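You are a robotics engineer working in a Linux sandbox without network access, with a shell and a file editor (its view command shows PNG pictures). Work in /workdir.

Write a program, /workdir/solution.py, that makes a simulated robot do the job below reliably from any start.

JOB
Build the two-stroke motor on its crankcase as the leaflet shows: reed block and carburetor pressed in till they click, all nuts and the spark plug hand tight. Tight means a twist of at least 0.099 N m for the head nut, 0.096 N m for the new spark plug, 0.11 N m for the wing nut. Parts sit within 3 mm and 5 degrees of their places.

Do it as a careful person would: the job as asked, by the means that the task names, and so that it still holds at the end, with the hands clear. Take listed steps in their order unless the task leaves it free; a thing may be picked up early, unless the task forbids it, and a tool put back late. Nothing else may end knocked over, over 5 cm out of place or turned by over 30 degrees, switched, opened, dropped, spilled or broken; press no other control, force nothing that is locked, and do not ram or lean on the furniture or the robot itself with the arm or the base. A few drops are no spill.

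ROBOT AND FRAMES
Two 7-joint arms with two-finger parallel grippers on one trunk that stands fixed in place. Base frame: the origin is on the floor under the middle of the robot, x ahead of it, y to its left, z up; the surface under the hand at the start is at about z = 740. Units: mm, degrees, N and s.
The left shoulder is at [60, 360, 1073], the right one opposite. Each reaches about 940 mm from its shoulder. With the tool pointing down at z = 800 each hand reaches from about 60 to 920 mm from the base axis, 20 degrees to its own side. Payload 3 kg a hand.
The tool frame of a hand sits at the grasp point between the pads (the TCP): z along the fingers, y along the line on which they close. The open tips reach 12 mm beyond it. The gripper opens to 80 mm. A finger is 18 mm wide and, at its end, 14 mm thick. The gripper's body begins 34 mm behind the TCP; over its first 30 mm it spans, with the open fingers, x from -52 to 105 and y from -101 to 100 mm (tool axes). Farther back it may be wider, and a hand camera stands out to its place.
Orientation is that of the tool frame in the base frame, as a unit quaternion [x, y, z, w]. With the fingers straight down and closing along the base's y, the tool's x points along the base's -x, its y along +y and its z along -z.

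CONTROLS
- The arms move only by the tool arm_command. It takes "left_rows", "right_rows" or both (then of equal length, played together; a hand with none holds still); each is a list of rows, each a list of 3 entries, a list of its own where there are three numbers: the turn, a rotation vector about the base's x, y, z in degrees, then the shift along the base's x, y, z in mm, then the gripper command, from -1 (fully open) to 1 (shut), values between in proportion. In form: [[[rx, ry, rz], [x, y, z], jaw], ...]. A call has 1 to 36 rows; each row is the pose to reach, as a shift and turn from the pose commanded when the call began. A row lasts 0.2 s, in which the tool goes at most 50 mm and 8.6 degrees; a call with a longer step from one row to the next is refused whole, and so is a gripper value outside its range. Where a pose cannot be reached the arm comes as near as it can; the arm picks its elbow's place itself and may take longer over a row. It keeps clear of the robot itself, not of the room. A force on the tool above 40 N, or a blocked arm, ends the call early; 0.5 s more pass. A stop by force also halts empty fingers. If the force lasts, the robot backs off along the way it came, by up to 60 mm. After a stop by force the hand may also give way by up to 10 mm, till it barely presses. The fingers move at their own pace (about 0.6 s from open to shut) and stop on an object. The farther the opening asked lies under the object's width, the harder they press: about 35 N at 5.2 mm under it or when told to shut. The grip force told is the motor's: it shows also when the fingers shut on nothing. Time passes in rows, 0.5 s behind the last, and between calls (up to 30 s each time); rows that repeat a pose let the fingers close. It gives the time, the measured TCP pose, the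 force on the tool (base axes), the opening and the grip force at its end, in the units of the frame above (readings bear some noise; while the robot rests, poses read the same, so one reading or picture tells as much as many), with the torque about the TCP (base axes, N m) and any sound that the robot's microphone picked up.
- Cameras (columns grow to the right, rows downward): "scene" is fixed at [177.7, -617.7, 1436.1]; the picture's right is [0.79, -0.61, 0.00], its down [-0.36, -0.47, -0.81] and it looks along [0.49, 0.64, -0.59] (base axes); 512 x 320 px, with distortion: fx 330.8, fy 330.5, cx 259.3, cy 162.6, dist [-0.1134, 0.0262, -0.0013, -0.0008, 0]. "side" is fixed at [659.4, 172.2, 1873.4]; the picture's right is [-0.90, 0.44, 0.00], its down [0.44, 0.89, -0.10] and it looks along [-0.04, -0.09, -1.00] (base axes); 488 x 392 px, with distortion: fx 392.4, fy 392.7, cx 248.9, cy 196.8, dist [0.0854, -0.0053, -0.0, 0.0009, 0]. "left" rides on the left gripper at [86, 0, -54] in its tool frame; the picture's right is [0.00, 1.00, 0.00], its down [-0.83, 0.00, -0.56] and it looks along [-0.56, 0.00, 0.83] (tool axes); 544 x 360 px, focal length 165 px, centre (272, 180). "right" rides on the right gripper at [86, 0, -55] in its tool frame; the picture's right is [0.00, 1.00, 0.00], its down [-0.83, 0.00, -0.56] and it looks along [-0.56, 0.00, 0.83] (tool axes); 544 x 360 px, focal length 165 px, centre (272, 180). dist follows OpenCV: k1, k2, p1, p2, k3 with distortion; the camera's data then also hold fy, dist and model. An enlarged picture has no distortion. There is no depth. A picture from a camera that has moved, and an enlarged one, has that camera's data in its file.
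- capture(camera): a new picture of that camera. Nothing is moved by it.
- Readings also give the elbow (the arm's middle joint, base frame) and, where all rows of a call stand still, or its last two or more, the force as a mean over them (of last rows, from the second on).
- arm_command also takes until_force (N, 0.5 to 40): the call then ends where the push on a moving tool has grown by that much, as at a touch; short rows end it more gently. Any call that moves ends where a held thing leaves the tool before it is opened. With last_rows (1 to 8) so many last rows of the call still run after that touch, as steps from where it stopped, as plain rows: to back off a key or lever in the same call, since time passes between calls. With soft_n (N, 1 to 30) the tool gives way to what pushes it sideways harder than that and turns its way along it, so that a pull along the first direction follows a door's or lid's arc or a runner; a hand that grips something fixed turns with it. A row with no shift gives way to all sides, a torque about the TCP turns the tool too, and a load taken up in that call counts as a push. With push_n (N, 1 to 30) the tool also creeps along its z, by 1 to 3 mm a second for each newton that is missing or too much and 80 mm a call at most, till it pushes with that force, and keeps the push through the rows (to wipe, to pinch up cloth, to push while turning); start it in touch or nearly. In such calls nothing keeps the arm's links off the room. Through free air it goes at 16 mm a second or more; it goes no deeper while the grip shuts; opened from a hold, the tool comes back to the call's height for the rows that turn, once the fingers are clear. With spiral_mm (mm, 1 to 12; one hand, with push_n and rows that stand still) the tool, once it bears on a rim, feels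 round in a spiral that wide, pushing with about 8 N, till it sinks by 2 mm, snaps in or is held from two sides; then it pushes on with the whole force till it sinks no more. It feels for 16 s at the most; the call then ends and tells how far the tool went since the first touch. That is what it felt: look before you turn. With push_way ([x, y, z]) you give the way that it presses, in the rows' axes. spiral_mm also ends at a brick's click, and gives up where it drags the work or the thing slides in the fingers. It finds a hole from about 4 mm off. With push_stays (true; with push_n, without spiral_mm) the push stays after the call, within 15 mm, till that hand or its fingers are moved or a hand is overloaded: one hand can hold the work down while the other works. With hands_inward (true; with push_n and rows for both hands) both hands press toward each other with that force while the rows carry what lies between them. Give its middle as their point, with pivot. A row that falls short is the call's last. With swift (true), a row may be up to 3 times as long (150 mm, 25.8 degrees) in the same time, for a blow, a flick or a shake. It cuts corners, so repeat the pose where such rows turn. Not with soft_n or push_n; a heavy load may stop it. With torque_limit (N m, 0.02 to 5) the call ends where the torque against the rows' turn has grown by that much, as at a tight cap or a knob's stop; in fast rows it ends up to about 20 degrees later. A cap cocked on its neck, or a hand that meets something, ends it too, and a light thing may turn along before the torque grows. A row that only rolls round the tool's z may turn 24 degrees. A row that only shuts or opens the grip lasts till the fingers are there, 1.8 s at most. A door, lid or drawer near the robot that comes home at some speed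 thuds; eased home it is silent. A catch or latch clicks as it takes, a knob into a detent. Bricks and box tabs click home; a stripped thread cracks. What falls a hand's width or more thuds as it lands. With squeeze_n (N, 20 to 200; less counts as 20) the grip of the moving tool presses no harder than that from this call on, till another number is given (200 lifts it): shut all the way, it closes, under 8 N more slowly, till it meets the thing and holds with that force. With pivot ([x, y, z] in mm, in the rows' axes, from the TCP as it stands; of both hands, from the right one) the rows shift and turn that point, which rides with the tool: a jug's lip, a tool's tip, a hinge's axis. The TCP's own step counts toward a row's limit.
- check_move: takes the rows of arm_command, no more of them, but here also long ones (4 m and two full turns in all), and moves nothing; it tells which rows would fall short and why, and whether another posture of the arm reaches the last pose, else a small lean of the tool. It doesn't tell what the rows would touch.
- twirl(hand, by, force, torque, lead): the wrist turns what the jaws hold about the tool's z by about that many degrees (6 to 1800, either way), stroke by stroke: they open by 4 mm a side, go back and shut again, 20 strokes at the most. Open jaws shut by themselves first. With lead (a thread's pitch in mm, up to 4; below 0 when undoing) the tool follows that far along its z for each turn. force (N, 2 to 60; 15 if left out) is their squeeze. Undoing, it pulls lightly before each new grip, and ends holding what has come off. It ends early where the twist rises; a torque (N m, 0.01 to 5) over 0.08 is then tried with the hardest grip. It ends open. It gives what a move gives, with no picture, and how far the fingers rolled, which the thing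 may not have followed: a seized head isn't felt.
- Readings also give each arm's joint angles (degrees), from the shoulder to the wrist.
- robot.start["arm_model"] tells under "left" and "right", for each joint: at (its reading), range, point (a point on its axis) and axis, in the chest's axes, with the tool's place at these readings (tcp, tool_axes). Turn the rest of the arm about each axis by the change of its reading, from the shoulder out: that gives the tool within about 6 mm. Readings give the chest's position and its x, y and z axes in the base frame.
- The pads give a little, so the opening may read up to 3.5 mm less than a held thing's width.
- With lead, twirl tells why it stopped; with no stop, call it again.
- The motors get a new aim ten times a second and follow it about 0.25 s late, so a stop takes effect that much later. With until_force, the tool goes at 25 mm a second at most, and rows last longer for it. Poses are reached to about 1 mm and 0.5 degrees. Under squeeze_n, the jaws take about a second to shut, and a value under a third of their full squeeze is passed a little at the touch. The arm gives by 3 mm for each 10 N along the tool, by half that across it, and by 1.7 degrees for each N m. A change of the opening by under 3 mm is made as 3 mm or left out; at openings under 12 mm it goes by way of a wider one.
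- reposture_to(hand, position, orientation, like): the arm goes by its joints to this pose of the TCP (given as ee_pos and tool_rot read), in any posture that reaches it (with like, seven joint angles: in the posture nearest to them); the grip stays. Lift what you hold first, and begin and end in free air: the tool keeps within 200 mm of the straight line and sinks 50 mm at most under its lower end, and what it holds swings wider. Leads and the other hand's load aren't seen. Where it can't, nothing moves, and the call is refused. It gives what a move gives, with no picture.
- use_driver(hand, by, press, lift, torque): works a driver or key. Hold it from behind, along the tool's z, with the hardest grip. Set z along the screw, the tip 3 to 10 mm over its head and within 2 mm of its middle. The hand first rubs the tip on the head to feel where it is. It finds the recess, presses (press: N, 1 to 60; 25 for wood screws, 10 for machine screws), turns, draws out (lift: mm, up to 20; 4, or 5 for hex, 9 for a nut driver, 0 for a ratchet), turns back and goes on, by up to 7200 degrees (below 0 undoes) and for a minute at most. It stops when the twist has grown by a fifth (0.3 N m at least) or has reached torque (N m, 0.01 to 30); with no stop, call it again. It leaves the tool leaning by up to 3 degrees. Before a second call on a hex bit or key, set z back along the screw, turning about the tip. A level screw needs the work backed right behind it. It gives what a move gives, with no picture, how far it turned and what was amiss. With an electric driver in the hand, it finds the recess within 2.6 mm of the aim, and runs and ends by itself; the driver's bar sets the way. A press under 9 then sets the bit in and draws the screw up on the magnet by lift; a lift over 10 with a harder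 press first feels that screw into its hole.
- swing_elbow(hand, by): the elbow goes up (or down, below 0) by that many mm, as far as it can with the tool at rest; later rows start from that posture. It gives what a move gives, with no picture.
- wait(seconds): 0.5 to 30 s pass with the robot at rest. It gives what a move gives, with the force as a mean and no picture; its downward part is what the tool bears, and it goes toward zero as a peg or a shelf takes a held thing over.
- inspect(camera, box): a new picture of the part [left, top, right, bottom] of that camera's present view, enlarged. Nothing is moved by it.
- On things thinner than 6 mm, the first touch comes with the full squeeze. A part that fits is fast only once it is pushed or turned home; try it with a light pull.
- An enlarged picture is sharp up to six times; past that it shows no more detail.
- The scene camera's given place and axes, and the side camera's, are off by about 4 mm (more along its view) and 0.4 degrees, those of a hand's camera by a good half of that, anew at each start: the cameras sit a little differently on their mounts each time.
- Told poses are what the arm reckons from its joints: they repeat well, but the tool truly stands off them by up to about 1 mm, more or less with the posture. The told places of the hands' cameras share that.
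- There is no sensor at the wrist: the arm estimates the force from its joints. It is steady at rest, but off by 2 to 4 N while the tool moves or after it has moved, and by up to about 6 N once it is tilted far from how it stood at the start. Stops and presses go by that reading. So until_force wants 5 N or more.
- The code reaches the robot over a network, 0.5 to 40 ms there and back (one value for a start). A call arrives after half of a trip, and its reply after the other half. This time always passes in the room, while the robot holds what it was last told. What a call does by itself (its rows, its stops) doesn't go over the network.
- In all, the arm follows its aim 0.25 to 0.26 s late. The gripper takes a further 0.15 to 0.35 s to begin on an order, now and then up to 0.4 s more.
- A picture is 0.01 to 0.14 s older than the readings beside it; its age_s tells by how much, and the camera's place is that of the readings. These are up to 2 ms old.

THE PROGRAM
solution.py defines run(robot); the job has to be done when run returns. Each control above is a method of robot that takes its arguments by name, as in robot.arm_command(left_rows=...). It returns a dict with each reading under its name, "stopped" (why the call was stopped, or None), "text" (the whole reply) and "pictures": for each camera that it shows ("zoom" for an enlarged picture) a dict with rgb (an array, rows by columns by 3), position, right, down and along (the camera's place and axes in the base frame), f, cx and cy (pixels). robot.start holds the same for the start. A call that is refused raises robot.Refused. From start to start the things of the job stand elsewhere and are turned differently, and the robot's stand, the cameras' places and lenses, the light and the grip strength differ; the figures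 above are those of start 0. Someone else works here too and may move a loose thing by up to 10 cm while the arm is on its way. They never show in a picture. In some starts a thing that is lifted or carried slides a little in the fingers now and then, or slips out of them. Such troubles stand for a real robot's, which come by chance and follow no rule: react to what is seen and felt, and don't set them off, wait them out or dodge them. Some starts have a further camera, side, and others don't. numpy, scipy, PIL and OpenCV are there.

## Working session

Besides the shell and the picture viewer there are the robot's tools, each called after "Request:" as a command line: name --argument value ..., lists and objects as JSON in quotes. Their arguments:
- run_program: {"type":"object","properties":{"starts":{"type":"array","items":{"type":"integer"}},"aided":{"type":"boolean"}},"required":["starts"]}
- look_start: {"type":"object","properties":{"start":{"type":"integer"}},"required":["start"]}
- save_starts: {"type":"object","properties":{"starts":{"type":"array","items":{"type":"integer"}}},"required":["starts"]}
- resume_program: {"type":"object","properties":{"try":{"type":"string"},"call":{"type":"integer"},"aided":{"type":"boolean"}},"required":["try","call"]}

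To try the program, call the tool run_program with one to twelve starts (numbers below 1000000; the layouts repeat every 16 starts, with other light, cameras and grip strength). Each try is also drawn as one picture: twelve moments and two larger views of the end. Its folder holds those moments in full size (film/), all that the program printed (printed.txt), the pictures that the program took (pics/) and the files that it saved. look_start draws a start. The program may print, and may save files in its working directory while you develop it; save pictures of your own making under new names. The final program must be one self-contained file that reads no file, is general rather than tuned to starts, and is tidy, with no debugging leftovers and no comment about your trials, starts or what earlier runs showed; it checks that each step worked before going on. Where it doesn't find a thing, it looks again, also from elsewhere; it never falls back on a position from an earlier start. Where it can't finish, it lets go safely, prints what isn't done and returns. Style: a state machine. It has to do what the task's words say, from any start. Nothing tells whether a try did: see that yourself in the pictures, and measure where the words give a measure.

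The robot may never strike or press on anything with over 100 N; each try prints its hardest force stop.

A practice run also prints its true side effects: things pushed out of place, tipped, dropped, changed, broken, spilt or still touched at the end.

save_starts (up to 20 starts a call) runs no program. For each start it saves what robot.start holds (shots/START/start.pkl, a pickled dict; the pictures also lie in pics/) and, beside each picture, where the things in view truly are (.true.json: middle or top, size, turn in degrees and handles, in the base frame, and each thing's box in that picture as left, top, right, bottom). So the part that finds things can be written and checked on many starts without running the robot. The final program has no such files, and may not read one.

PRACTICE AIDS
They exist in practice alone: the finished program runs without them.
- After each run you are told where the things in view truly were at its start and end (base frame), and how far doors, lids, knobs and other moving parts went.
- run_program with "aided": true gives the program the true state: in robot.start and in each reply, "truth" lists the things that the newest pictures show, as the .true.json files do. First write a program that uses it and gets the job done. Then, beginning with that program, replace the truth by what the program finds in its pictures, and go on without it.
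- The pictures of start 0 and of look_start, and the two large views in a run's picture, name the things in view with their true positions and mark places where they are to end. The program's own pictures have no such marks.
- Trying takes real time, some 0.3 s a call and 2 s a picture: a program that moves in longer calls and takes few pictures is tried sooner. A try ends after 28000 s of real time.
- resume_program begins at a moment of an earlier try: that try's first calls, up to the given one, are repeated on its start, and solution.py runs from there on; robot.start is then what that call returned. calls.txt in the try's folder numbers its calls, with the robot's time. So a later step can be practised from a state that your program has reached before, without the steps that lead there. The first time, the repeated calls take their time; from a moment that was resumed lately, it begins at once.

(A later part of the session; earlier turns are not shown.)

```bash
cd /workdir; cat dev/p5_plan.py dev/p5b_find.py; cat dev/x_dev.py
```

```text
# ---------------------------------------------------------------- planning grasps and ways

MARGINS = (2, 4, 7, 12)
LEAST_REACH, LEAST_ROLL, LEAST_BEND = 7.0, 12.0, 3.0


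class Terrain:
    """The heights of all that stands on the bench, on a 1 mm grid, widened by each of the margins."""
    CORNER, SIZE = np.array([380, -850]), np.array([800, 1600])

    def __init__(self, solids, bench):
        points = np.vstack([solid.points(1.5) for solid in solids])
        heights = np.full(self.SIZE, bench, np.float32)
        np.maximum.at(heights, self.cells(points), points[:, 2].astype(np.float32))
        self.maps = []
        for more in np.diff((0, *MARGINS)):
            heights = cv2.dilate(heights, cv2.getStructuringElement(cv2.MORPH_ELLIPSE, (2 * more + 1, 2 * more + 1)))
            self.maps.append(heights)

    def cells(self, points):
        return tuple(np.clip(np.rint(points[:, :2] - self.CORNER).astype(int), 0, self.SIZE - 1).T)

    def headroom(self, points):
        """For each margin, how far the points are at least above the terrain."""
        cells = self.cells(points)
        return np.array([np.min(points[:, 2] - heights[cells]) for heights in self.maps])


BODY_POINTS = np.vstack([solid.points(3 if index < 4 else 12) for index, solid in enumerate(GRIPPER_BODY)])
BODY_POINTS = BODY_POINTS[(BODY_POINTS[:, 2] > -90) | (np.hypot(*BODY_POINTS[:, :2].T) < 47)]
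FOREARM_POINTS = np.vstack([solid.points(15) for solid in FOREARM_BODY])


@functools.lru_cache(maxsize=None)
def finger_points(gap):
    return np.vstack([solid.points(3) for solid in finger_solids(gap)])


def headroom(hand, pose, gap, terrain):
    """For each margin, how far the hand could sink from this pose before it comes that near to anything."""
    arm = terrain.headroom(apply(hand.forearm(pose)[0], FOREARM_POINTS))[-1] - 2 * np.array(MARGINS)
    body = terrain.headroom(apply(pose, BODY_POINTS)) - MARGINS
    return np.min([arm, body, terrain.headroom(apply(pose, finger_points(gap))) - 1.0], axis=0)


def strain(hand, pose, gap, terrain, give=0.0):
    """How awkward a pose is, infinite where it can't be taken, and how far it has to be raised (`give` at most)."""
    reach, roll = hand.spare_reach(pose), hand.spare_roll(pose)
    if reach < LEAST_REACH or roll < LEAST_ROLL or hand.forearm(pose)[1] < LEAST_BEND:
        return math.inf, 0.0
    room = headroom(hand, pose, gap, terrain)
    if room[0] + give < 0:
        return math.inf, 0.0
    raised = max(0.0, -room[1] if room[1] + give >= 0 else -room[0])
    tightness = np.dot(room + raised < 0, (0, 18, 6, 3))
    return tightness + 0.3 * raised + max(0, 25 - reach) + 0.3 * max(0, 50 - roll) + 0.02 * abs(hand.roll(pose)), raised


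def hold_for(tip, place, angle, pitch):
    """The tool's pose in the frame of the part that it holds."""
    lean = math.radians(pitch)
    return frame((place, 0, tip + TIP * math.cos(lean) + 9 * abs(math.sin(lean))), angle, 180 + pitch)


@functools.lru_cache(maxsize=None)
def holds_of(kind):
    """All holds in which the gripper's body keeps clear of the part, as (grip, tip, place, angle, pitch)."""
    holds = [(grip, *hold) for grip in kind.grips
             for hold in itertools.product(grip.tips, grip.places, grip.angles, range(-grip.pitch, grip.pitch + 1, 5))]
    return [hold for hold in holds
            if all(solid.distance(apply(hold_for(*hold[1:]), BODY_POINTS[::3])).min() > 3 for solid in kind.shape.solids)]


def can_take(hand, thing, terrain):
    return any(strain(hand, thing.pose @ hold_for(*hold), grip.open_gap, terrain)[0] < math.inf
               for grip, *hold in sorted(holds_of(thing.kind), key=lambda hold: abs(hold[-1])))


@dataclass
class Plan:
    """One hand's way to take a thing to its seat, or to a spot on the way, turned by `yaw` and let go `release` above."""
    cost: float
    hand: Hand
    thing: Thing
    grip: Grip
    hold: np.ndarray
    rock: float
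    yaw: float
    release: float
    spot: np.ndarray

    @property
    def grasp(self):
        return self.thing.pose @ self.hold @ frame(roll=self.rock)

    def resembles(self, other):
        return (self.hand is other.hand and norm((self.grasp - other.grasp)[:3, 3]) < 15
                and norm(turn_between(self.grasp, other.grasp)) < 30)


def plans_for(hand, thing, terrain, seat, release):
    """All ways in which the hand can take the thing to the seat and let it go between the heights of `release`.
    Without these the seat is a spot on the bench, where the thing may face any way."""
    period = thing.kind.shape.period if release and thing.kind.shape.period > 60 else 15
    low, high = release or (0, 0)

    @functools.lru_cache(maxsize=None)
    def setting_down(gap, tip, place, angle, pitch, yaw):
        return strain(hand, shifted(seat @ frame(yaw=yaw) @ hold_for(tip, place, angle, pitch), low * UP), gap, terrain, high - low)

    for grip, tip, place, angle, pitch in holds_of(thing.kind):
        hold = hold_for(tip, place, angle, pitch)
        awkward = max(0.8 * pitch, -2 * pitch) + 0.8 * abs(place) + 1.5 * (tip - grip.tips[0])
        cost, rock = min((strain(hand, thing.pose @ hold @ frame(roll=rock), grip.open_gap, terrain)[0] + 4 * abs(rock), rock)
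                         for rock in np.unique(np.linspace(-grip.rock, grip.rock, 7)))
        for yaw in range(0, 360, period) if cost < math.inf else ():
            turns = (angle, pitch, yaw) if place else ((angle + yaw) % 360, pitch, 0)
            more, raised = setting_down(grip.open_gap, tip, place, *turns)
            if more < math.inf:
                yield Plan(awkward + cost + more, hand, thing, grip, hold, rock, yaw, low + raised, None if release else seat)


# ---------------------------------------------------------------- finding things

def lying(shape, shift, rise, turn):
    """A spread for a thing that stands level."""
    return np.array([shift, shift, rise, 0.01, 0.01, turn if shape.period else 0.01])


def has_tint(view, kind, pose):
    tint = kind.tint
    spots = apply(pose, ring(tint.radius, tint.height)[:, :3])
    spots = spots[view.frames(spots) & view.unhidden(spots)]
    if len(spots) < 4:
        return True
    red, green, blue = np.median(np.log(view.colour(spots) + 8), axis=0)
    return tint.red[0] < red - green < tint.red[1] and tint.yellow[0] < green - blue < tint.yellow[1]


def sightings(view, shape, area, height, count, yaw=0.0, span=360.0):
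    """The likeliest poses of a level shape at this height within the area (its two corners), as (clarity, pose)."""
    step = max(shape.step, min(shape.radius / 12, 3.0))
    marks = [np.arange(low + 60, high + 59, 120) for low, high in zip(*area)]
    found = [peak for x, y in itertools.product(*marks)
             for peak in peaks(view, shape, frame((x, y, height), yaw), 60 + step, step, span, min(count, 3))]
    poses = [fit([view], shape, pose, lying(shape, 4, 0.5, 8), (3, 2, 1.5))
             for _, pose in sorted(found, key=lambda peak: -peak[0])[:count]]
    return sorted(((clarity(view, shape, pose) or 0.0, pose) for pose in poses), key=lambda seen: -seen[0])


def best_sighting(views, shape, area, height, span):
    """The clearest sighting of a thing whose x axis points to the robot's right, give or take half the span."""
    return max((seen for view in views for seen in sightings(view, shape, area, height, 2, -90, span)), key=lambda seen: seen[0])


def things_seen(view, area, bench, kind, count, ground, astray):
    """Sightings of a kind of part as (score, thing), where such parts are laid out or, if it may be astray, on the
    bench and the board too. One that would float over the ground or sink into it scores less."""
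    foot = kind.shape.hull[:, 2].min()
    rests = {kind.rest: 0.0} | ({level - foot: foot for level in (0, 10)} if astray else {})
    seen = []
    for rest, foot in rests.items():
        for clear, pose in sightings(view, kind.shape, area, bench + rest, count + 5):
            gap = ground.headroom(apply(pose, [(0, 0, foot)]))[0]
            if clear > kind.clear and gap > -30 and has_tint(view, kind, pose):
                seen.append((clear - 0.2 * (abs(gap) > 5), Thing(kind, pose)))
    return seen


def exhaust_shown(view, pose):
    """Above zero where the view shows the cylinder's exhaust at this pose, below where it shows that it is missing."""
    return match(view, EXHAUST, pose, square(1, 1), 1.2).max() - 0.2 * view.seen(EXHAUST, pose)[1]


def apart(first, second):
    reach = max(first.kind.shape.radius, second.kind.shape.radius)
    return norm((first.pose - second.pose)[:2, 3]) > 0.8 * reach


def sort_out(seen, wanted):
    """Of sighted things, clearest first, those that don't stand in another's place, as many of a kind as wanted."""
    chosen = []
    for _, thing in sorted(seen, key=lambda one: -one[0]):
        if sum(other.kind is thing.kind for other in chosen) < wanted.count(thing.kind) and all(apart(thing, other) for other in chosen):
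            chosen.append(thing)
    return chosen


# ================================================================ dev hooks
import pickle, time, sys, base64, zlib, builtins, traceback
np.set_printoptions(precision=2, suppress=True, linewidth=200)
_log = []
_n = [0]
def log(*a):
    _log.append(f'[{_n[0]}] ' + ' '.join(str(x) for x in a))
    with open('log.txt', 'a') as f: f.write(_log[-1] + '\n')
def note(*a): log('  NOTE', *[round(x, 2) if isinstance(x, float) else x for x in a])
def print(*a):
    log('PRINT', *a); builtins.print(f'[{_n[0]}]', *a)
def desc(p): return f'({p[0,3]:.2f},{p[1,3]:.2f},{p[2,3]:.2f}) y{yaw_of(p):.1f} t{tilt_of(p):.1f}'
class Proxy:
    def __init__(s, r): s.r = r; s.start = r.start; s.Refused = r.Refused; s.truth = None
    def __getattr__(s, name):
        def call(**kw):
            r = getattr(s.r, name)(**kw); _n[0] += 1
            if r.get('truth'): s.truth = r['truth']
            if name == 'inspect' and 'heard' in r['text']: log('    inspect', re.findall('heard:.*', r['text']))
            if name != 'inspect':
                side = 'left' if 'left_rows' in kw or kw.get('hand') == 'left' else 'right'
                opts = {k: v for k, v in kw.items() if not k.endswith('rows') and k != 'hand'}
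                extra = [l for l in r['text'].split('\n') if not l.startswith(('left', 'right', 'time', 'chest'))]
                if side + '_ee_pos' in r:
                    log('   ', name[:5], side[0], len(kw.get(side + '_rows', ())), opts or '', r[side + '_ee_pos'], 'F', r[side + '_wrist_force'], 'M', r[side + '_moment'], 'gap', r[side + '_finger_gap'], r[side + '_finger_force'], 't', r['time'], ' '.join(extra)[:400])
            return r
        return call
SHAPES = {k: v for k, v in list(globals().items()) if isinstance(v, Shape)}
KINDS = {k.name: k for k, _ in STEPS}
def sname(shape): return next((k for k, v in SHAPES.items() if v is shape), '?')
def keep(v): return dict(rgb=v.rgb.astype(np.uint8), pose=v.pose, f=v.focal, centre=v.centre, blockers=[(s.half, s.corner, s.pose) for s in v.blockers])
_fit = fit
_k = [0]
def show(views, shape, pose, out, who):
    cl = [round(clarity(v, shape, out) or 0, 2) for v in views]
    _k[0] += 1
    log('  fit', _k[0], who, sname(shape), desc(out), 'moved', np.r_[(out - pose)[:3, 3], turn_between(pose, out)], cl)
    v = views[-1]
    if v.size[0] <= 1100:
        im = np.ascontiguousarray(v.rgb[:, :, ::-1].astype(np.uint8))
        e, _ = v.seen(shape, out)
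        for q in v.outline(e)[1]: cv2.circle(im, tuple(np.round(q * 16).astype(int)), 14, (0, 255, 0), -1, cv2.LINE_AA, 4)
        cv2.imwrite(f'f{_k[0]:03d}_{_n[0]}_{who[:6]}.jpg', im)
def fit(views, shape, pose, spread, *a, **kw):
    out = _fit(views, shape, pose, spread, *a, **kw)
    who = sys._getframe(1).f_code.co_name
    if who not in ('sightings', '<listcomp>', 'track', '<genexpr>'): show(views, shape, pose, out, who)
    return out
_track = track
def track(view, shape, poses, *a, **kw):
    out = _track(view, shape, poses, *a, **kw)
    show([view], shape, poses[0], out[0], sys._getframe(1).f_code.co_name)
    return out
QUIET = False
_look = Hand.look
def look(self, *a, **kw):
    v = _look(self, *a, **kw)
    with open('views.pkl', 'ab') as f:
        d = keep(v); d['jpg'] = cv2.imencode('.jpg', d.pop('rgb')[:, :, ::-1], [1, 97, cv2.IMWRITE_JPEG_SAMPLING_FACTOR, cv2.IMWRITE_JPEG_SAMPLING_FACTOR_444])[1].tobytes(); pickle.dump((_n[0], self.side, v.tool, self.gap, d), f)
    return v
Hand.look = look
def dump(b):
    th = lambda L: [(t.kind.name, t.pose) for t in L]
    d = dict(n=_n[0], engine=[b.engine[h] for h in b.hands], fixtures={sname(s): p for s, p in b.fixtures.items()}, loose=th(b.loose), fitted=th(b.fitted), surveys=b.surveys, sounds=b.sounds,
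             hands=[(h.correction, h.asked_gap, h.offset, h.mount) for h in b.hands])
    pickle.dump(d, open(f'state_{_n[0]}.pkl', 'wb'))
def restore(robot, d):
    first = pickle.loads(zlib.decompress(base64.b64decode(FIRST)))
    for s in ('left', 'right'): first['pictures'][s]['rgb'] = np.zeros((360, 544, 3), np.uint8)
    now = robot.start; robot.start = first
    b = Builder(robot); _n[0] = d['n']
    now = robot.r.wait(seconds=0.5); _n[0] += 1
    for h, e, c in zip(b.hands, d['engine'], d['hands']): h.reading = now; h.aim = h.pose; h.correction, h.asked_gap, h.offset, h.mount = c; b.engine[h] = e
    b.fixtures = {SHAPES[k]: p for k, p in d['fixtures'].items()}
    b.loose = [Thing(KINDS[k], p) for k, p in d['loose']]; b.fitted = [Thing(KINDS[k], p) for k, p in d['fitted']]; b.surveys = d['surveys']
    b.sounds[:] = d.get('sounds', ['snap'] * sum(t.kind.finish == 'press' for t in b.fitted))
    for h in b.hands: h.calibrated = True
    return b
def _wrap(name):
    f = getattr(Builder, name)
    def g(self):
        if name == 'choose':
            dump(self)
            if len(self.fitted) >= STOP_AT: return None
        log(name.upper(), (self.step[0].name if len(self.fitted) < len(STEPS) else ''), len(self.fitted))
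        if name == 'recover':
            for cam in ('scene', (self.plan.hand.side if self.plan else 'right')): self.hands[0].robot.capture(camera=cam); tr(self, self.step[0].name.split()[-1][:5])
        nm = self.step[0].name.split()[-1][:5]
        r = f(self)
        if name == 'choose' and self.plan:
            p = self.plan; log('  plan', p.hand.side, round(p.cost), desc(p.thing.pose), 'hold', desc(p.hold @ frame(pitch=180)), 'rock', p.rock, 'yaw', p.yaw, 'rel', round(p.release, 1), 'spot', p.spot is not None and desc(p.spot), p.thing.kind.name, p.grip.width)
        if name == 'verify': tr(self, nm)
        if name == 'survey': log('  found', len(self.loose), [(t.kind.name, t.pose[:2, 3].round()) for t in self.loose] if len(self.loose) != len(STEPS) - len(self.fitted) else '')
        return r
    g.__name__ = name
    setattr(Builder, name, g)
for _name in STATES.split(): _wrap(_name)
_run = run
def run(robot):
    robot = Proxy(robot); t = time.time()
    try:
        if STATE is None:
            d = {k: v for k, v in robot.start.items() if k not in ('pictures', 'truth')}
            d['pictures'] = {s: {k: v for k, v in robot.start['pictures'][s].items() if k != 'rgb'} for s in ('left', 'right')}
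            pickle.dump(d, open('first.pkl', 'wb'))
            _run(robot)
        else:
            open('first.pkl', 'wb').write(zlib.decompress(base64.b64decode(FIRST)))
            b = restore(robot, pickle.loads(zlib.decompress(base64.b64decode(STATE))))
            Builder.__init__ = lambda self, r: self.__dict__.update(b.__dict__)
            Builder.find_crankcase = EXPERIMENT if 'EXPERIMENT' in globals() else lambda self: self.choose
            _run(robot)
    except Exception:
        print(traceback.format_exc()[-900:])
    log('END', round(time.time() - t))
def tr(self,*names):
    t=self.hands[0].robot.truth or []
    log('TRUTH',*[(x['name'],x['centre'],x['yaw'],x['tilt'],x['foot_top_z']) for x in t if any(n in x['name'] for n in names)])
def TT(self,hand):
    tr(self,'wing','carb','reed','cover')
```

```bash
cd /workdir; sed -n 1,330p dev/p6_job.py
```

```text
# ---------------------------------------------------------------- the job

HOVER = 75.0
WORK_AREA = ((560, -360), (920, 360))
CALIBRATION_POSES = ((0, 0), (0, 75), (30, 0), (0, -75), (0, -150), (35, -160))
SURVEY_SHIFTS = ((0, 0), (-60, 110), (70, -90), (60, 130), (-80, -100))
ENGINE_BOX = [(x, y, z) for x, z in ((-50, 0), (135, 0), (-32, 95), (32, 95)) for y in (-38, 38)]
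MAX_SETBACKS, MAX_STAGES, MAX_PRESSES = 8, 70, 3
SEATED = 2.2
TWIST = 0.16
WING_TRAVEL, WING_PITCH, WING_STROKE = 5.0, 0.8, 24.0
FORK_GAP, FORK_PLAY, FORK_STOP = 9.0, 18.0, 0.1

# Where fingertips can press the push fits home once a part is on: their gap, and the height over the part's seat.
PRESS_POINTS = {REED_BLOCK: (16, 21), CARB: (12, 42), WING: (38, 0)}


class Setback(Exception):
    """A stage didn't work out, but may on another go."""


class Stuck(Exception):
    """The job can't go on."""


def around(shape, pose, border):
    points = apply(pose, shape.edges[:, :3])
    return np.vstack([points + border * way for way in np.vstack([np.eye(3), -np.eye(3)])[[0, 1, 3, 4]]])


def surely(stop):
    if stop:
        raise Setback(stop)


class Builder:
    """The state machine: each state is a method that does one stage and returns the state that follows."""

    def __init__(self, robot):
        self.sounds = []
        self.hands = [Hand(robot, side, self.sounds) for side in ("left", "right")]
        self.engine, self.fixtures = {}, {}
        self.loose, self.fitted, self.failed_plans = [], [], []
        self.plan = self.held = None
        self.thread_left = WING_TRAVEL
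        self.stages = self.setbacks = self.surveys = self.presses = self.torque_stops = self.slips = 0

    def run(self):
        state = self.find_crankcase
        while state is not None:
            self.stages += 1
            try:
                state = state()
            except (Setback, Stuck) as why:
                print(f"{self.step[0].name}: {why}")
                self.setbacks += 1
                state = self.give_up if isinstance(why, Stuck) or self.setbacks > MAX_SETBACKS else self.recover
            if self.stages == MAX_STAGES:
                state = self.give_up

    # What is known

    @property
    def step(self):
        return STEPS[min(len(self.fitted), len(STEPS) - 1)]

    def bench(self, hand):
        return self.engine[hand][2, 3] - DECK_HEIGHT

    def motor_solids(self, hand):
        return [solid.placed(self.engine[hand]) for solid in self.motor().solids]

    def motor(self):
        """The crankcase and what is on it as one shape."""
        edges = [moved_edges(thing.kind.shape.edges, thing.pose) for thing in self.fitted if thing.kind.finish != "screw"]
        return Shape([CRANKCASE.edges, *edges],
                     CRANKCASE.solids + [solid for thing in self.fitted for solid in thing.solids], 360, 2.0, 0.1)

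    def terrain(self, hand, things):
        """The bench with the motor, the fixtures and the given things on it."""
        solids = self.motor_solids(hand) + [solid for thing in things for solid in thing.solids]
        solids += [solid for shape, pose in self.fixtures.items() for solid in shape.placed(pose)]
        return Terrain(solids, min(map(self.bench, self.hands)) - 0.5)

    def others(self, thing):
        return [other for other in self.loose if other is not thing]

    def seat(self, hand):
        """Where the present step's part belongs."""
        return self.engine[hand] @ frame(self.step[1])

    def open_fits(self):
        """How many of the push fits up to the present step haven't clicked home, or have popped out again."""
        due = sum(kind.finish == "press" for kind, _ in STEPS[:len(self.fitted) + 1])
        return due - self.sounds.count("snap") + self.sounds.count("pop")

    @property
    def tight(self):
        """A single stop at the torque may be a chance snag; two in a row are the seat."""
        return self.torque_stops >= 2

    def holding(self):
        return self.held is not None and self.plan.hand.gap > self.plan.grip.width - self.plan.grip.give

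    def check_hold(self):
        if not self.holding():
            raise Setback("it slipped out")

    def height(self):
        """How far the held part is above its seat."""
        return (self.plan.hand.pose @ self.held - self.seat(self.plan.hand))[2, 3]

    def target(self, height):
        """The tool's pose that holds the part so high over where it is to go."""
        plan = self.plan
        seat = self.seat(plan.hand) if plan.spot is None else plan.spot
        wanted = shifted(seat @ frame(yaw=plan.yaw), height * UP)
        if plan.thing.kind.shape.period <= 60:
            wanted = frame(wanted[:3, 3], yaw_of(wanted @ plan.hold @ self.held))
        return wanted @ inverse(self.held)

    # Getting about

    def travel(self, hand, goal):
        """Takes the other hand out of the way, and this one to the goal."""
        for other in self.hands:
            if other is not hand and norm((other.pose - other.rest)[:3, 3]) > 20:
                self.cross(other, other.rest)
        self.cross(hand, goal)

    def cross(self, hand, goal):
        """Goes up, across and down to the goal, or as near above it as is safe."""
        laden = self.held is not None and hand is self.plan.hand
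        terrain, start = self.terrain(hand, self.others(self.plan.thing if laden else None)), hand.pose

        def room(pose):
            below = terrain.headroom(apply(pose @ self.held, self.plan.thing.kind.shape.hull))[-1] if laden else math.inf
            return min(below, headroom(hand, pose, FULL_GAP, terrain)[-1])

        def lifted(pose, height):
            return hand.within_reach(shifted(pose, (height - pose[2, 3]) * UP), 4)

        goal = shifted(goal, max(0.0, 3 - room(goal)) * UP)
        height = max(start[2, 3], goal[2, 3])
        level = hand.route(lifted(start, height), lifted(goal, height), 40)
        height += max(0.0, 15 - min(map(room, level)))
        surely(hand.move(lifted(start, height), lifted(goal, height), hand.within_reach(goal, 4)))

    def upright_at(self, place, gap):
        """The hand, and its upright pose, that get best to this place in the crankcase's frame."""
        terrain = self.terrain(self.hands[0], self.loose)
        ways = [(hand, frame(apply(self.engine[hand], place), yaw, 180)) for hand in self.hands for yaw in range(0, 360, 15)]
        return min(ways, key=lambda way: strain(way[0], shifted(way[1], 6 * UP), gap, terrain)[0])

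    # Looking

    def register(self, hand):
        """Brings the hand's idea of the crankcase's place up to date."""
        top = self.seat(hand)[:3, 3] + (self.step[0].entry - 12) * UP
        view = hand.look(top + square(45, 45))
        if self.held is not None:
            view.blockers += self.plan.thing.kind.shape.placed(view.tool @ self.held, 1.5)
        spread = np.array([0.1, 0.1, 0.05, 0.01, 0.01, 0.05])
        self.engine[hand] = fit([view], self.motor(), self.engine[hand], spread, (4, 3, 2, 1.5))

    def study_hold(self):
        """Looks where the part now lies in the fingers."""
        self.check_hold()
        plan = self.plan
        shape = plan.grip.held_shape or plan.thing.kind.shape
        view = plan.hand.look(around(shape, plan.hand.pose @ self.held, 5))
        step, small = 0.5 * shape.step, shape.radius < 10
        turn = min(6.0, math.degrees(2.5 * step / shape.radius))
        poses = [view.tool @ frame(pitch=turn * pitch, roll=turn * roll) @ self.held
                 for pitch in (0, -1, 1, -2, 2, -3, 3) for roll in (0, -1, 1)]
        shifts = grid(step, (0, 0) if small else (-4, 4), (-2.5, 2.5), (-3, 12))
        spread = np.array([0.1 if small else 1.0, 1, 3, 2, 2, 1.5 if shape.period else 0.01])
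        pose, clear = track(view, shape, poses, shifts, step, spread, view.tool)
        held = inverse(view.tool) @ pose
        note("held", held[:3, 3], "slid", (held - self.held)[:3, 3], turn_between(self.held, held), clear)
        if clear > 0.25:
            self.held = held

    def seen_on_guide(self, low, high):
        """The pose in which the present part is seen between these heights over its seat; None if it isn't."""
        hand, kind = self.plan.hand, self.step[0]
        seat = self.seat(hand) @ frame(yaw=self.plan.yaw)
        view = hand.look(np.vstack([around(kind.shape, shifted(seat, height * UP), 8) for height in (max(low, 0), high - 8)]))
        view.blockers += self.motor_solids(hand)
        turning = kind.finish in ("screw", "spin")
        poses = [turned(seat, yaw) for yaw in (yaw_steps(kind.shape, 0.8) if turning else [0])]
        found, clear = track(view, kind.shape, poses, grid(0.7, (0, 0), (0, 0), (low, high)), 0.7,
                             np.array([0.1, 0.1, high, 0.5, 0.5, 90 if turning else 1]), np.eye(4))
        note("verify", (inverse(seat) @ found)[:3, 3], turn_between(seat, found), clear)
        there = clear > 0.75 * kind.clear and (found - seat)[2, 3] > -SEATED and has_tint(view, kind, found)
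        return found if there else None

    def wing_nut(self, height):
        """The wing nut's pose on its stud."""
        hand = self.plan.hand
        pose = frame(self.seat(hand)[:3, 3] + height * UP)
        view = hand.look(around(WING_NUT, pose, 5))
        _, pose = peaks(view, WING_NUT, pose, 1, 0.5)[0]
        pose = fit([view], WING_NUT, pose, np.array([0.5, 0.5, 0.3, 0.01, 0.01, 10]), (4, 3, 2))
        note("wing nut", (pose - self.seat(hand))[:3, 3], yaw_of(pose), clarity(view, WING_NUT, pose))
        if (clarity(view, WING_NUT, pose) or 0) < 0.2:
            raise Setback("it isn't seen on its stud")
        return pose

    # The states: getting to know the bench

    def find_crankcase(self):
        views = [hand.first_view for hand in self.hands]
        for back, aside in SURVEY_SHIFTS:
            clear, pose = best_sighting(views, CRANKCASE, WORK_AREA, BENCH_HEIGHT + DECK_HEIGHT, 120)
            if clear > 0.3:
                break
            for hand in self.hands:
                hand.move(frame((520 + back, hand.sign * (260 + aside), 1130), pitch=187))
            corners = [(x, y, BENCH_HEIGHT) for x, y in itertools.product(*zip(*WORK_AREA))]
            views = [hand.look(corners, 2) for hand in self.hands]
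        else:
            raise Stuck("the crankcase isn't in sight")
        self.engine = {hand: pose for hand in self.hands}
        behind = (pose[:2, 3] + (80, -120), pose[:2, 3] + (320, 360))
        self.fixtures[LEAFLET] = best_sighting(views, LEAFLET, behind, BENCH_HEIGHT, 50)[1]
        return self.calibrate_cameras

    def calibrate_cameras(self):
        for hand in self.hands:
            poses, views = [], []
            for lean, roll in CALIBRATION_POSES:
                pose = hand.leaning(apply(self.engine[hand], (30, 0, 30)), lean, roll) @ frame((0, 0, -125))
                self.travel(hand, hand.within_reach(pose, 15))
                poses.append(hand.pose)
                views.append(hand.look(apply(self.engine[hand], ENGINE_BOX)))
            hand.settle_mount(poses, views)
            _, pose = peaks(views[0], CRANKCASE, self.engine[hand], 14, 2, 12)[0]
            hand.correction, self.engine[hand] = calibrate(views, CRANKCASE, pose)
            if np.median([clarity(view, CRANKCASE, self.engine[hand]) or 0 for view in views]) < 0.35:
                raise Stuck("the crankcase isn't where it seemed to be")
        return self.survey

    def survey(self):
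        """Looks over both halves of the bench for the parts that are still to go on, each time from elsewhere."""
        back, aside = SURVEY_SHIFTS[self.surveys % len(SURVEY_SHIFTS)]
        sights = []
        for hand in self.hands[::-1]:
            hand.asked_gap = FULL_GAP
            middle = self.engine[hand][:3, 3] + (5 + 0.7 * back, hand.sign * (250 + 0.7 * aside), -DECK_HEIGHT)
            pose = frame(pitch=187)
            self.travel(hand, shifted(pose, middle + (-90, hand.sign * 0.3 * aside, 380) - (pose @ hand.mount)[:3, 3]))
            view = hand.look(middle + [(x, y, 0) for x in (-235, 210) for y in (-235, 235)], 4)
            sights.append((view, (middle[:2] - 240, middle[:2] + 240), middle[2]))
        for shape in (BOARD, RACK):
            clear, pose = max((seen for view, area, bench in sights for seen in sightings(view, shape, area, bench, 3)),
                              key=lambda seen: seen[0])
            if clear > 0.5 and shape not in self.fixtures:
                self.fixtures[shape] = pose
        wanted = [kind for kind, _ in STEPS[len(self.fitted):]]
        ground = self.terrain(self.hands[0], [])
        seen = [(0.0, thing) for thing in self.loose]
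        for sight, kind in itertools.product(sights, dict.fromkeys(wanted)):
            seen += things_seen(*sight, kind, wanted.count(kind), ground, self.surveys > 0 and kind is wanted[0])
        self.loose = sort_out(seen, wanted)
        self.surveys += 1
        return self.choose

    # The states: fetching a part

    def choose(self):
        """Plans the present step, or first a move of a part to a handier place."""
        self.plan, self.torque_stops, self.thread_left = None, 0, WING_TRAVEL
        if len(self.fitted) == len(STEPS):
            return self.finish
        kind = self.step[0]
        things = [thing for thing in self.loose if thing.kind is kind]
        if not things:
            raise Setback("not found")
        terrains = {thing: self.terrain(self.hands[0], self.others(thing)) for thing in things}
        rise = kind.entry if kind.finish == "screw" else 0.0
        direct = (plan for hand in self.hands for thing, terrain in terrains.items()
                  for plan in plans_for(hand, thing, terrain, shifted(self.seat(hand), rise * UP), kind.release))
        self.plan = self.relay(self.soon_hemmed_in()) or self.cheapest(direct) or self.relay(things)
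        if self.plan is None:
            raise Stuck("no hand can get at it")
        return self.approach

    def cheapest(self, plans):
        return min(plans, key=lambda plan: plan.cost + 60 * sum(map(plan.resembles, self.failed_plans)), default=None)

    def soon_hemmed_in(self):
        """The later parts that no hand could take any more once the present one is on the motor."""
        hand, kind = self.hands[0], self.step[0]
        terrain = self.terrain(hand, [Thing(kind, self.seat(hand))])
        return [thing for thing in self.loose if thing.kind is not kind and not thing.kind.racked
                and not any(can_take(hand, thing, terrain) for hand in self.hands)]

    def relay(self, things):
        """A plan to set one of the things down on a bare place of the bench that both hands reach easily."""
        hand = self.hands[0]
        engine, bench = self.engine[hand], self.bench(hand)
        spots = [np.array([engine[0, 3] - back, y, bench]) for back in range(110, 201, 15) for y in range(-400, 401, 20)]
        spots.sort(key=lambda spot: max(norm((spot - hand.shoulder)[:2]) for hand in self.hands))
        for thing in things:
            terrain, shape = self.terrain(hand, self.others(thing)), thing.kind.shape
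            patch = square(8, shape.radius + 35) + UP
            for spot in [spot for spot in spots if terrain.headroom(spot + patch)[-1] > 0][:24:4]:
                spot = frame(spot - shape.hull[:, 2].min() * UP, yaw_of(engine))
                plan = self.cheapest(plan for hand in self.hands for plan in plans_for(hand, thing, terrain, spot, None))
                if plan:
                    return plan
        return None

    def approach(self):
        """Goes over the part and takes a close look at it."""
        plan = self.plan
        hand, thing, shape = plan.hand, plan.thing, plan.thing.kind.shape
        hand.asked_gap = FULL_GAP
        self.travel(hand, shifted(plan.grasp, HOVER * UP))
        view = hand.look(np.vstack([around(shape, turned(thing.pose, yaw), 10) for yaw in (0, 180)]))
        _, pose = peaks(view, shape, thing.pose, 10, 0.6 * shape.step, 24)[0]
        pose = fit([view], shape, pose, lying(shape, 3, 0.05, 8))
        if (clarity(view, shape, pose) or 0) < 0.8 * thing.kind.clear or not has_tint(view, thing.kind, pose):
            self.loose.remove(thing)
            raise Setback(f"the {thing.kind.name} isn't where it was")
        thing.pose = pose
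        if shape is CYLINDER and exhaust_shown(view, turned(pose, 180)) > exhaust_shown(view, pose):
```

```bash
cd /workdir; sed -n 331,620p dev/p6_job.py
```

```text
            thing.pose = turned(pose, 180)
            self.setbacks += 1
            return self.choose
        return self.grip

    def grip(self):
        plan = self.plan
        hand, thing, shape = plan.hand, plan.thing, plan.thing.kind.shape
        hand.set_gap(plan.grip.open_gap)
        surely(hand.move(shifted(plan.grasp, 35 * UP), pace=20))
        stop = hand.move(plan.grasp, pace=4, until_force=10)
        if (hand.pose - plan.grasp)[2, 3] > 3:
            surely(stop)
        for tries_left in (1, 0):
            view = hand.look(around(shape, thing.pose, 4))
            pose, clear = track(view, shape, [thing.pose], square(0.4 * shape.step, 3), 0.4 * shape.step,
                                lying(shape, 3, 2, 3), np.eye(4))
            if clear < 0.25:
                raise Setback("it isn't between the fingers")
            thing.pose = pose
            off = (plan.grasp - view.tool)[:3, 3] * (1, 1, 0)
            if norm(off) < 0.9 or not tries_left:
                break
            hand.move(shifted(hand.aim, off), until_force=8)
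        hand.set_gap(0, squeeze_n=plan.grip.squeeze)
        if not -plan.grip.give < hand.gap - plan.grip.width < 2 + 0.4 * abs(plan.rock):
            raise Setback("the grip missed it")
        self.held = inverse(view.tool) @ thing.pose
        note("before", self.held[:3, 3], "plan", inverse(plan.hold)[:3, 3])
        self.held[1, 3] = (frame(roll=-plan.rock) @ inverse(plan.hold))[1, 3]
        surely(hand.move(shifted(hand.pose, 25 * UP), pace=6))
        self.study_hold()
        return self.carry

    def carry(self):
        plan = self.plan
        self.travel(plan.hand, self.target(35 + plan.thing.kind.entry * (plan.spot is None)))
        self.study_hold()
        return self.insert if plan.spot is None else self.set_down

    def set_down(self):
        plan = self.plan
        hand, thing = plan.hand, plan.thing
        surely(hand.move(self.target(24), pace=12))
        hand.move(self.target(-3), pace=1.5, until_force=6)
        self.check_hold()
        pose = hand.pose @ self.held
        thing.pose = frame((*pose[:2, 3], plan.spot[2, 3]), yaw_of(pose))
        self.let_go(40)
        return self.choose

    def let_go(self, rise):
        hand = self.plan.hand
        hand.set_gap(self.plan.grip.open_gap)
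        self.held = None
        surely(hand.move(shifted(hand.pose, rise * UP), pace=10))

    # The states: fitting it

    def insert(self):
        """Threads the part onto its studs or into its hole, and lowers it as far as the hand may go."""
        plan = self.plan
        hand, kind = plan.hand, plan.thing.kind
        self.register(hand)
        surely(hand.move(self.target(kind.entry + 8), pace=12))
        self.study_hold()
        surely(hand.move(self.target(kind.entry + 3), pace=3))
        room = headroom(hand, self.target(0), plan.grip.open_gap, self.terrain(hand, self.others(plan.thing)))[0]
        sunk = (inverse(plan.hold) - self.held)[2, 3] if kind.release[0] else 0.0
        plan.release = max(kind.release[0] + sunk, 1 - room, 0)
        bottom = plan.release or -2.0
        stop = hand.move(self.target(max(kind.entry - 6, bottom)), pace=0.8, until_force=6)
        self.check_hold()
        note("first down to", self.height(), stop is not None)
        if stop and self.height() > kind.entry - 1.8:
            hand.command([np.zeros(6)] * 2, push_n=9, spiral_mm=4, push_way=(-UP).tolist())
            self.check_hold()
            note("spiral to", self.height(), (hand.pose - self.target(0))[:2, 3])
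            if self.height() > kind.entry - 1.8:
                raise Setback("it doesn't find its way in")
        if kind.finish == "screw":
            return self.screw if kind is not SPARK_PLUG else self.release
        if self.height() > bottom + 1:
            hand.move(shifted(hand.aim, (bottom - self.height()) * UP), pace=2, until_force=10)
            self.check_hold()
        note("down to", self.height(), "of", plan.release)
        if kind.finish == "press":
            hand.push_down(25)
        elif self.height() > plan.release + 2.5:
            raise Setback("it sticks on the way down")
        return self.release

    def release(self):
        self.let_go(35 + max(0.0, self.step[0].entry - self.plan.release))
        return self.verify

    def verify(self):
        """Looks whether the part is on its seat, and what it still needs."""
        plan = self.plan
        hand, kind = plan.hand, self.step[0]
        hand.set_gap(FULL_GAP)
        pose = self.seen_on_guide(-4, kind.entry + 3 if kind.finish != "drop" else 8)
        for roll in (-120, 20):
            if pose is None:
                self.travel(hand, hand.leaning(self.seat(hand)[:3, 3] + (kind.entry + 60) * UP, 0, roll))
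                pose = self.seen_on_guide(-4, kind.entry + 3)
        if pose is None:
            self.loose, self.plan = self.others(plan.thing), None
            raise Setback("it isn't on the motor")
        plan.thing.pose = pose
        seated = (pose - self.seat(hand))[2, 3] < SEATED
        unclicked = self.open_fits() > 0 or kind.finish == "press" and not seated
        if kind in PRESS_POINTS and unclicked and self.presses < MAX_PRESSES:
            return self.press_home
        self.presses = 0
        if kind.finish == "screw" and not (self.tight and seated):
            return self.regrip
        if kind.finish == "spin" and not self.tight:
            return self.run_down
        if not seated:
            self.plan = None
            raise Setback("it isn't down on its seat")
        self.loose.remove(plan.thing)
        self.fitted.append(Thing(kind, frame(self.step[1], plan.yaw)))
        self.stages, self.setbacks, self.failed_plans = 0, 0, []
        return self.choose

    def regrip(self):
        """Sets the open fingers upright round the hexagon of a part that stands in or on its thread."""
        plan, kind = self.plan, self.step[0]
        height = (plan.thing.pose - self.seat(plan.hand))[2, 3]
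        tip, gap = (14, 28) if kind is SPARK_PLUG else (2, 25)
        plan.hand, goal = self.upright_at(self.step[1] + (height + tip + TIP) * UP, gap)
        hand = plan.hand
        self.travel(hand, shifted(goal, 55 * UP))
        hand.set_gap(gap)
        self.register(hand)
        goal[:2, 3] = self.seat(hand)[:2, 3]
        surely(hand.move(goal, pace=4, until_force=8))
        if self.tight:
            hand.twirl(-360, lead=-1.0)
        return self.screw

    def twist(self, by, squeeze, **options):
        stop = self.plan.hand.twirl(by, squeeze, torque=TWIST, **options)
        self.torque_stops = self.torque_stops + 1 if "torque" in str(stop) else self.torque_stops if stop else 0
        return stop

    def screw(self):
        self.held, self.torque_stops = None, 0
        for _ in range(7):
            stop = self.twist(1800, 15, lead=1.0)
            if self.tight:
                return self.release
            if "torque" not in str(stop):
                surely(stop)
        raise Setback("it doesn't come tight")

    def press_home(self):
        """Presses on the topmost part with the fingertips, so that the push fits under it click."""
        gap, height = PRESS_POINTS[self.step[0]]
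        hand, top = self.upright_at(self.step[1] + (height + TIP) * UP, gap)
        self.plan.hand = hand
        self.travel(hand, shifted(top, 55 * UP))
        hand.set_gap(gap)
        hand.move(shifted(top, 4 * UP), pace=5, until_force=8)
        hand.push_down(25 + 3 * self.presses)
        self.presses += 1
        hand.move(shifted(top, 12 * UP), pace=3)
        hand.move(shifted(top, 55 * UP))
        return self.verify

    def stroke_from(self, height, yaw, least):
        """The tool's pose over the stud, at this yaw or its opposite, from which it can turn at least so far
        clockwise, and how far it can."""
        hand = self.plan.hand
        last = turned(hand.leaning(self.seat(hand)[:3, 3] + height * UP, 0, sum(hand.roll_range) / 2), -100)
        turn = (yaw - yaw_of(last) - least) % 180 + least
        return turned(last, turn), turn

    def run_down(self):
        """Runs the wing nut nearly down in the loose fork of the fingers: a firm grip would lever the carburetor out."""
        hand, nut = self.plan.hand, self.plan.thing
        self.thread_left = max(self.thread_left, (nut.pose - self.seat(hand))[2, 3] - 1.5)
        if self.thread_left < FORK_STOP + 0.05:
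            return self.tighten
        self.travel(hand, self.stroke_from(self.thread_left + 22 + TIP, yaw_of(hand.pose), 0)[0])
        hand.set_gap(FORK_GAP, squeeze_n=200)
        nut.pose = self.wing_nut(self.thread_left)
        while self.thread_left > FORK_STOP + 0.05:
            start, room = self.stroke_from(self.thread_left + 11 + TIP, yaw_of(nut.pose), FORK_PLAY + 10)
            turn = min(room - FORK_PLAY, 360 * (self.thread_left - FORK_STOP) / WING_PITCH)
            hand.settle(shifted(start, 11 * UP), 0.6)
            surely(hand.move(start, pace=3, until_force=6))
            hand.move(turned(start, -turn - FORK_PLAY))
            hand.move(shifted(hand.aim, 12 * UP), pace=6)
            before, nut.pose = nut.pose, self.wing_nut(self.thread_left - WING_PITCH * turn / 360)
            lag = (turn - yaw_of(before) + yaw_of(nut.pose) + 20) % 180 - 20
            note("turned by", turn - lag, "lag", lag)
            self.thread_left -= WING_PITCH * (turn - lag) / 360
            if lag > 15:
                break
        return self.tighten

    def tighten(self):
        """One short stroke on the wing nut, from a well-centred grip on the wings' ends or, if that slips, their faces."""
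        hand, nut, height = self.plan.hand, self.plan.thing, max(0, self.thread_left)
        gap, tip, across, squeeze = (42, 6, 90, 40) if self.slips < 2 else (12, 9.8, 0, 15)
        expected, open_fits = yaw_of(nut.pose), self.open_fits()
        self.travel(hand, self.stroke_from(height + 22 + TIP, expected + across, 45)[0])
        hand.set_gap(gap)
        seen = [self.wing_nut(height)]
        start, _ = self.stroke_from(height + tip + TIP, yaw_of(seen[0]) + across, 45)
        hand.move(shifted(start, (hand.pose - start)[2, 3] * UP))
        surely(hand.move(start, pace=4, until_force=8))
        seen.append(self.wing_nut(height))
        lags = [wrapped(yaw_of(pose) - expected, 180) for pose in seen]
        lag = float(np.median([0, *lags]))
        start = turned(start, lag - lags[0])
        start[:2, 3] = seen[-1][:2, 3]
        hand.settle(start, 0.25)
        turn = WING_STROKE / 3 if self.twist(WING_STROKE, squeeze) else WING_STROKE
        nut.pose = turned(nut.pose, lag - turn)
        self.thread_left -= WING_PITCH * (turn - lag) / 360
        self.slips += lag > 0.6 * WING_STROKE
        hand.set_gap(gap)
        TT(self, hand)
        surely(hand.move(shifted(hand.pose, 20 * UP)))
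        return self.release if self.tight or self.open_fits() > max(0, open_fits) else self.tighten

    # The states: troubles and the end

    def recover(self):
        """Backs away after a setback. A part that is still held gets another go, or is put back."""
        plan = self.plan
        if plan is None:
            return self.survey if LEAFLET in self.fixtures and self.hands[1].calibrated else self.calibrate_cameras
        hand = plan.hand
        if self.holding():
            if self.setbacks % 3 == 0:
                plan.spot, plan.yaw = plan.thing.pose, 0
            return self.carry
        lost, self.held = self.held is not None, None
        if not lost:
            self.failed_plans.append(plan)
            hand.set_gap(max(hand.gap, plan.grip.open_gap))
        over_seat = plan.spot is None and norm((hand.pose - self.seat(hand))[:2, 3]) < 45
        hand.move(hand.within_reach(shifted(hand.pose, 50 * UP), 4), pace=15)
        if over_seat:
            return self.verify
        if lost:
            self.loose = self.others(plan.thing)
        self.plan = None
        return self.survey

    def give_up(self):
        if self.holding():
            hand, thing = self.plan.hand, self.plan.thing
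            self.plan.spot, self.plan.yaw = thing.pose, 0
            with contextlib.suppress(Setback):
                self.cross(hand, self.target(30))
            hand.move(shifted(hand.pose, -250 * UP), pace=4, until_force=8)
            with contextlib.suppress(Setback):
                self.let_go(50)
        print("Not done:", ", ".join(kind.name for kind, _ in STEPS[len(self.fitted):]))
        return self.finish

    def finish(self):
        self.held = None
        for hand in self.hands if self.engine else ():
            with contextlib.suppress(Setback):
                self.cross(hand, hand.rest)
        if len(self.fitted) == len(STEPS):
            print("The motor is built." if self.open_fits() <= 0 else "Not done: a push fit hasn't clicked home.")
        return None


def run(robot):
    Builder(robot).run()
```

```bash
cd /workdir; cat dev/lg.sh; ls runs/046_start106; cat runs/046_start106/printed.txt; tail -5 runs/046_start106/log.txt | cut -c1-300; echo; tail -12 runs/046_start98/log.txt | cut -c1-400; grep -n "found" runs/046_start98/log.txt | cut -c1-500
```

```text
#!/bin/bash
# lg.sh run [from] [to] [all]
awk -v a=${2:-0} -v b=${3:-99999} -v all=${4:-0} '{n=substr($1,2)+0; if(n>=a&&n<=b&&(all||$0!~/arm_c/||$0~/stopped|heard/)) print}' runs/$1/log.txt | grep -v -E '^\[[0-9]+\] (APPROACH|GRIP|CARRY|INSERT|RELEASE|VERIFY|FIND|CALIB)' | sed -E 's/ +/ /g; s/; the commanded pose is now the measured one//; s/(\[ |\[)/[/g' | cut -c1-${W:-230}
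calls.txt
film
film.png
first.pkl
log.txt
pics
printed.txt
solution.py
views.pkl
[27] SURVEY base gasket 0
[28]     arm_c r 26  [723.3, -148.5, 1055.8] F [-0.1, 1.5, -0.5] M [-0.19, 0.16, -0.09] gap 80.0 0.0 t 63.2 
[29]     arm_c r 4  [729.2, -169.4, 1055.4] F [0.1, 2.9, -0.2] M [-0.29, 0.12, -0.05] gap 80.0 0.0 t 64.6 
[39]     arm_c r 12  [390.3, -330.7, 1112.5] F [-0.8, 1.4, -0.3] M [-0.13, -0.22, -0.3] gap 80.0 0.0 t 68.0 
[40]     arm_c l 11  [728.8, 330.2, 1055.2] F [0.1, -0.4, 0.3] M [0.21, 0.16, 0.06] gap 80.0 0.0 t 70.8 

[126]     arm_c l 1  [735.7, 81.3, 963.2] F [0.7, 0.1, 0.0] M [-0.19, 0.03, 0.02] gap 79.9 0.1 t 219.9 
[127]   fit 28 seen_on_guide HEAD (736.07,81.11,874.46) y89.8 t0.7 moved [ 0.12  0.13 -0.69 -0.56  0.56 -0.09] [0.53]
[127]   NOTE verify [ 0.13 -0.12 -0.69] [-0.56  0.56 -0.09] 0.53
[127] TRUTH ('head gasket', [735.0, 81.0, 874.0], -90.0, 0, [874.0, 875.0]) ('cylinder head', [736.0, 81.0, 889.0], -90.0, 0, [875.0, 903.0]) ('head washer', [599.0, 423.0, 760.0], -91.0, 0, [758.0, 762.0]) ('head washer', [598.0, 373.0, 760.0], -91.0, 0, [758.0, 762.0]) ('head washer', [598.0, 323.0, 760.0], -91.0, 0, [758.0, 762.0]) ('head washer', [598.0, 273.0, 760.0], -91.0, 0, [758.0, 762.0]
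[127] CHOOSE washer 4
[127] PRINT washer: no hand can get at it
[127] GIVE_UP washer 4
[127] PRINT Not done: washer, washer, washer, washer, head nut, head nut, head nut, head nut, spark plug, reed block, carburetor, filter dish, pleated filter, filter cover, wing nut
[127] FINISH washer 4
[128]     arm_c l 18  [389.6, 330.1, 1112.7] F [2.2, 1.0, -0.2] M [-0.15, 0.3, 0.03] gap 79.9 0.0 t 229.2 
[129]     arm_c r 3  [390.2, -330.1, 1113.0] F [1.4, -0.6, 0.8] M [-0.24, 0.05, 0.07] gap 80.1 0.0 t 230.9 
[129] END 1014
23:[43]   found 19 
```

```bash
cd /workdir; cat dev/lib3.py; cat dev/t8.py; cat dev/build.py; cat dev/ed.py
```

```text
import sys, types
sys.path.insert(0,'/workdir/dev')
exec(open('/workdir/dev/lib2.py').read())
for f in ('p3b_parts','p5_plan','p5b_find'): exec(open(f'/workdir/dev/{f}.py').read())
def hands(s):
    r=types.SimpleNamespace(start=pickle.load(open(f'/workdir/shots/{s%16}/start.pkl','rb')))
    return [Hand(r,h,[]) for h in('left','right')]
def load_views(run):
    f=open(f'{run}/views.pkl','rb'); L={}
    while True:
        try: n,side,pose,gap,d=pickle.load(f)
        except EOFError: break
        L[n]=(side,pose,gap,d)
    return L
def mkview(d,run=None):
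    if 'jpg' in d: rgb=cv2.imdecode(np.frombuffer(d['jpg'],np.uint8),1)[:,:,::-1]
    else:
        best=min(glob.glob(run+'/pics/*zoom.json'),key=lambda f:(lambda j:norm(np.array(j['position'])-d['pose'][:3,3])+abs(j['f']-d['f'])+abs(j['cx']-.5-d['centre'][0]))(json.load(open(f))))
        rgb=cv2.imread(best[:-4]+'png')[:,:,::-1]
    P=d['pose']; v=unkeep(dict(rgb=rgb,position=P[:3,3],right=P[:3,0],down=P[:3,1],along=P[:3,2],f=d['f'],cx=d['centre'][0]+.5,cy=d['centre'][1]+.5,blockers=d['blockers']))
    return v
import re
def fits(run):
    out=[]
    for l in open(f'{run}/log.txt'):
        m=re.match(r'\[(\d+)\]\s+fit (\d+) (\w+) (\w+) \(([^)]*)\) y(\S+) t(\S+)',l)
        if m: out.append((int(m[1]),m[3],m[4],frame([float(x) for x in m[5].split(',')],float(m[6]))))
    return out
def overlay(v,S,p,sc=1.0,col=(0,255,0),flip=True):
    im=np.ascontiguousarray(v.rgb[:,:,::-1].astype(np.uint8)); im=cv2.resize(im,None,fx=sc,fy=sc,interpolation=cv2.INTER_CUBIC)
    e,_=v.seen(S,p)
    for q in v.outline(e)[1]: cv2.circle(im,tuple(np.round(((q+.5)*sc-.5)*16).astype(int)),18,col,-1,cv2.LINE_AA,4)
    return im[::-1,::-1].copy() if flip else im
def tile(ims,cols,out='/tmp/a.png'):
    h=max(i.shape[0] for i in ims); w=max(i.shape[1] for i in ims)
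    ims=[cv2.copyMakeBorder(i,0,h-i.shape[0],0,w-i.shape[1],0) for i in ims]
    while len(ims)%cols: ims.append(np.zeros_like(ims[0]))
    cv2.imwrite(out,np.vstack([np.hstack(ims[i:i+cols]) for i in range(0,len(ims),cols)]))
def desc(p): return f'({p[0,3]:.2f},{p[1,3]:.2f},{p[2,3]:.2f}) y{yaw_of(p):.1f} t{tilt_of(p):.1f}'
np.set_printoptions(precision=2,suppress=True,linewidth=200)
exec(open('/workdir/dev/p6_job.py').read())
KN={k.name:k for k,_ in STEPS}; SH={k:v for k,v in list(globals().items()) if isinstance(v,Shape)}
def builder(run,n):
    d=pickle.load(open(f'/workdir/runs/{run}/state_{n}.pkl','rb')); first=pickle.load(open(f'/workdir/runs/{run}/first.pkl','rb'))
    for s in ('left', 'right'): first['pictures'][s]['rgb'] = np.zeros((360, 544, 3), np.uint8)
    b=Builder(types.SimpleNamespace(start=first))
    for h,e in zip(b.hands,d['engine']): b.engine[h]=e
    b.fixtures={SH[k]:p for k,p in d['fixtures'].items()}; b.loose=[Thing(KN[k],p) for k,p in d['loose']]; b.fitted=[Thing(KN[k],p) for k,p in d['fitted']]
    return b
exec(open('/workdir/dev/lib3.py').read())
KN={k.name:k for k,_ in STEPS}
for s in map(int,sys.argv[1:]):
    d=pickle.load(open(f'/workdir/dev/lay{s}.pkl','rb')); H=hands(s); E=d['E']; t=time.time()
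    loose=[Thing(KN[n],p) for n,p in d['T']]; fitted=[]
    fix=CRANKCASE.placed(E)+LEAFLET.placed(d['L'])+BOARD.placed(d['B'])+RACK.placed(d['R'])
    o=[]
    for kind,at in STEPS:
        seat=E@frame(at); sol=fix+[q for th in loose+fitted for q in th.solids]
        if kind.finish=='screw': seat=shifted(seat,kind.entry*UP)
        P=[]
        for th in loose:
            if th.kind is kind:
                here=Terrain(fix+[q for o_ in loose+fitted if o_ is not th for q in o_.solids],E[2,3]-80)
                P+=[p for h in H for p in plans_for(h,th,here,seat,kind.release)]
        if P:
            p=min(P,key=lambda p:p.cost); th=p.thing
            o.append(f"{kind.name.split()[-1][:4]}:{p.hand.side[0]}{p.cost:.0f}"+(f"/p{tilt_of(p.hold@frame(pitch=180)):.0f}" if tilt_of(p.hold@frame(pitch=180))>1 else '')+(f"/r{p.rock:.0f}" if p.rock else '')+(f"/x{p.hold[0,3]:.0f}" if p.hold[0,3] else '')+(f"/d{p.release:.0f}" if p.release>kind.release[0] else ''))
        else:
            th=min((q for q in loose if q.kind is kind),key=lambda q:-q.pose[1,3]); o.append(kind.name.split()[-1][:4].upper()+'!')
        loose.remove(th); fitted.append(Thing(kind,E@frame(at)))
    print(s,round(time.time()-t),*o)
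import sys, glob, base64, zlib, re
# build.py final | dev [stop_at] [state.pkl] [experiment.py]
parts=['p1_geo','p2_view','p3_shapes','p3b_parts','p4_hand','p5_plan','p5b_find','p6_job']
src=''.join(open(f'/workdir/dev/{p}.py').read() for p in parts)
if sys.argv[1]!='final':
    stop=int(sys.argv[2]) if len(sys.argv)>2 else 99
    job=open('/workdir/dev/p6_job.py').read()
    states=sorted(set(re.findall(r'(?:return|else|state =) self\.(\w+)(?=\s*(?:$|if ))',job,re.M))&set(re.findall(r'def (\w+)\(self\)',job))-{'step'})
    src+=f'\nSTOP_AT={stop}\nSTATES={" ".join(states)!r}\n'
    enc=lambda f:base64.b64encode(zlib.compress(open(f,'rb').read())).decode()
    if len(sys.argv)>3:
        src+=f'STATE={enc(sys.argv[3])!r}\nFIRST={enc(sys.argv[3].rsplit("/",1)[0]+"/first.pkl")!r}\n'
    else: src+='STATE=None\n'
    src+=open('/workdir/dev/x_dev.py').read()
    if len(sys.argv)>4: src+=open(sys.argv[4]).read()
open('/workdir/solution.py','w').write(src); compile(src,'s','exec'); print(len(src.split('\n')),'lines')
def sub(p,a,b):
    p='/workdir/dev/'+p+'.py'; s=open(p).read(); assert s.count(a)==1,(p,a,s.count(a)); open(p,'w').write(s.replace(a,b))
def cut(p,a,b,new):
    """replace from the start of a up to (not including) b"""
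    p='/workdir/dev/'+p+'.py'; s=open(p).read(); assert s.count(a)==1,(p,a,s.count(a)); i=s.index(a); j=s.index(b,i+1) if b else len(s); open(p,'w').write(s[:i]+new+s[j:])
```

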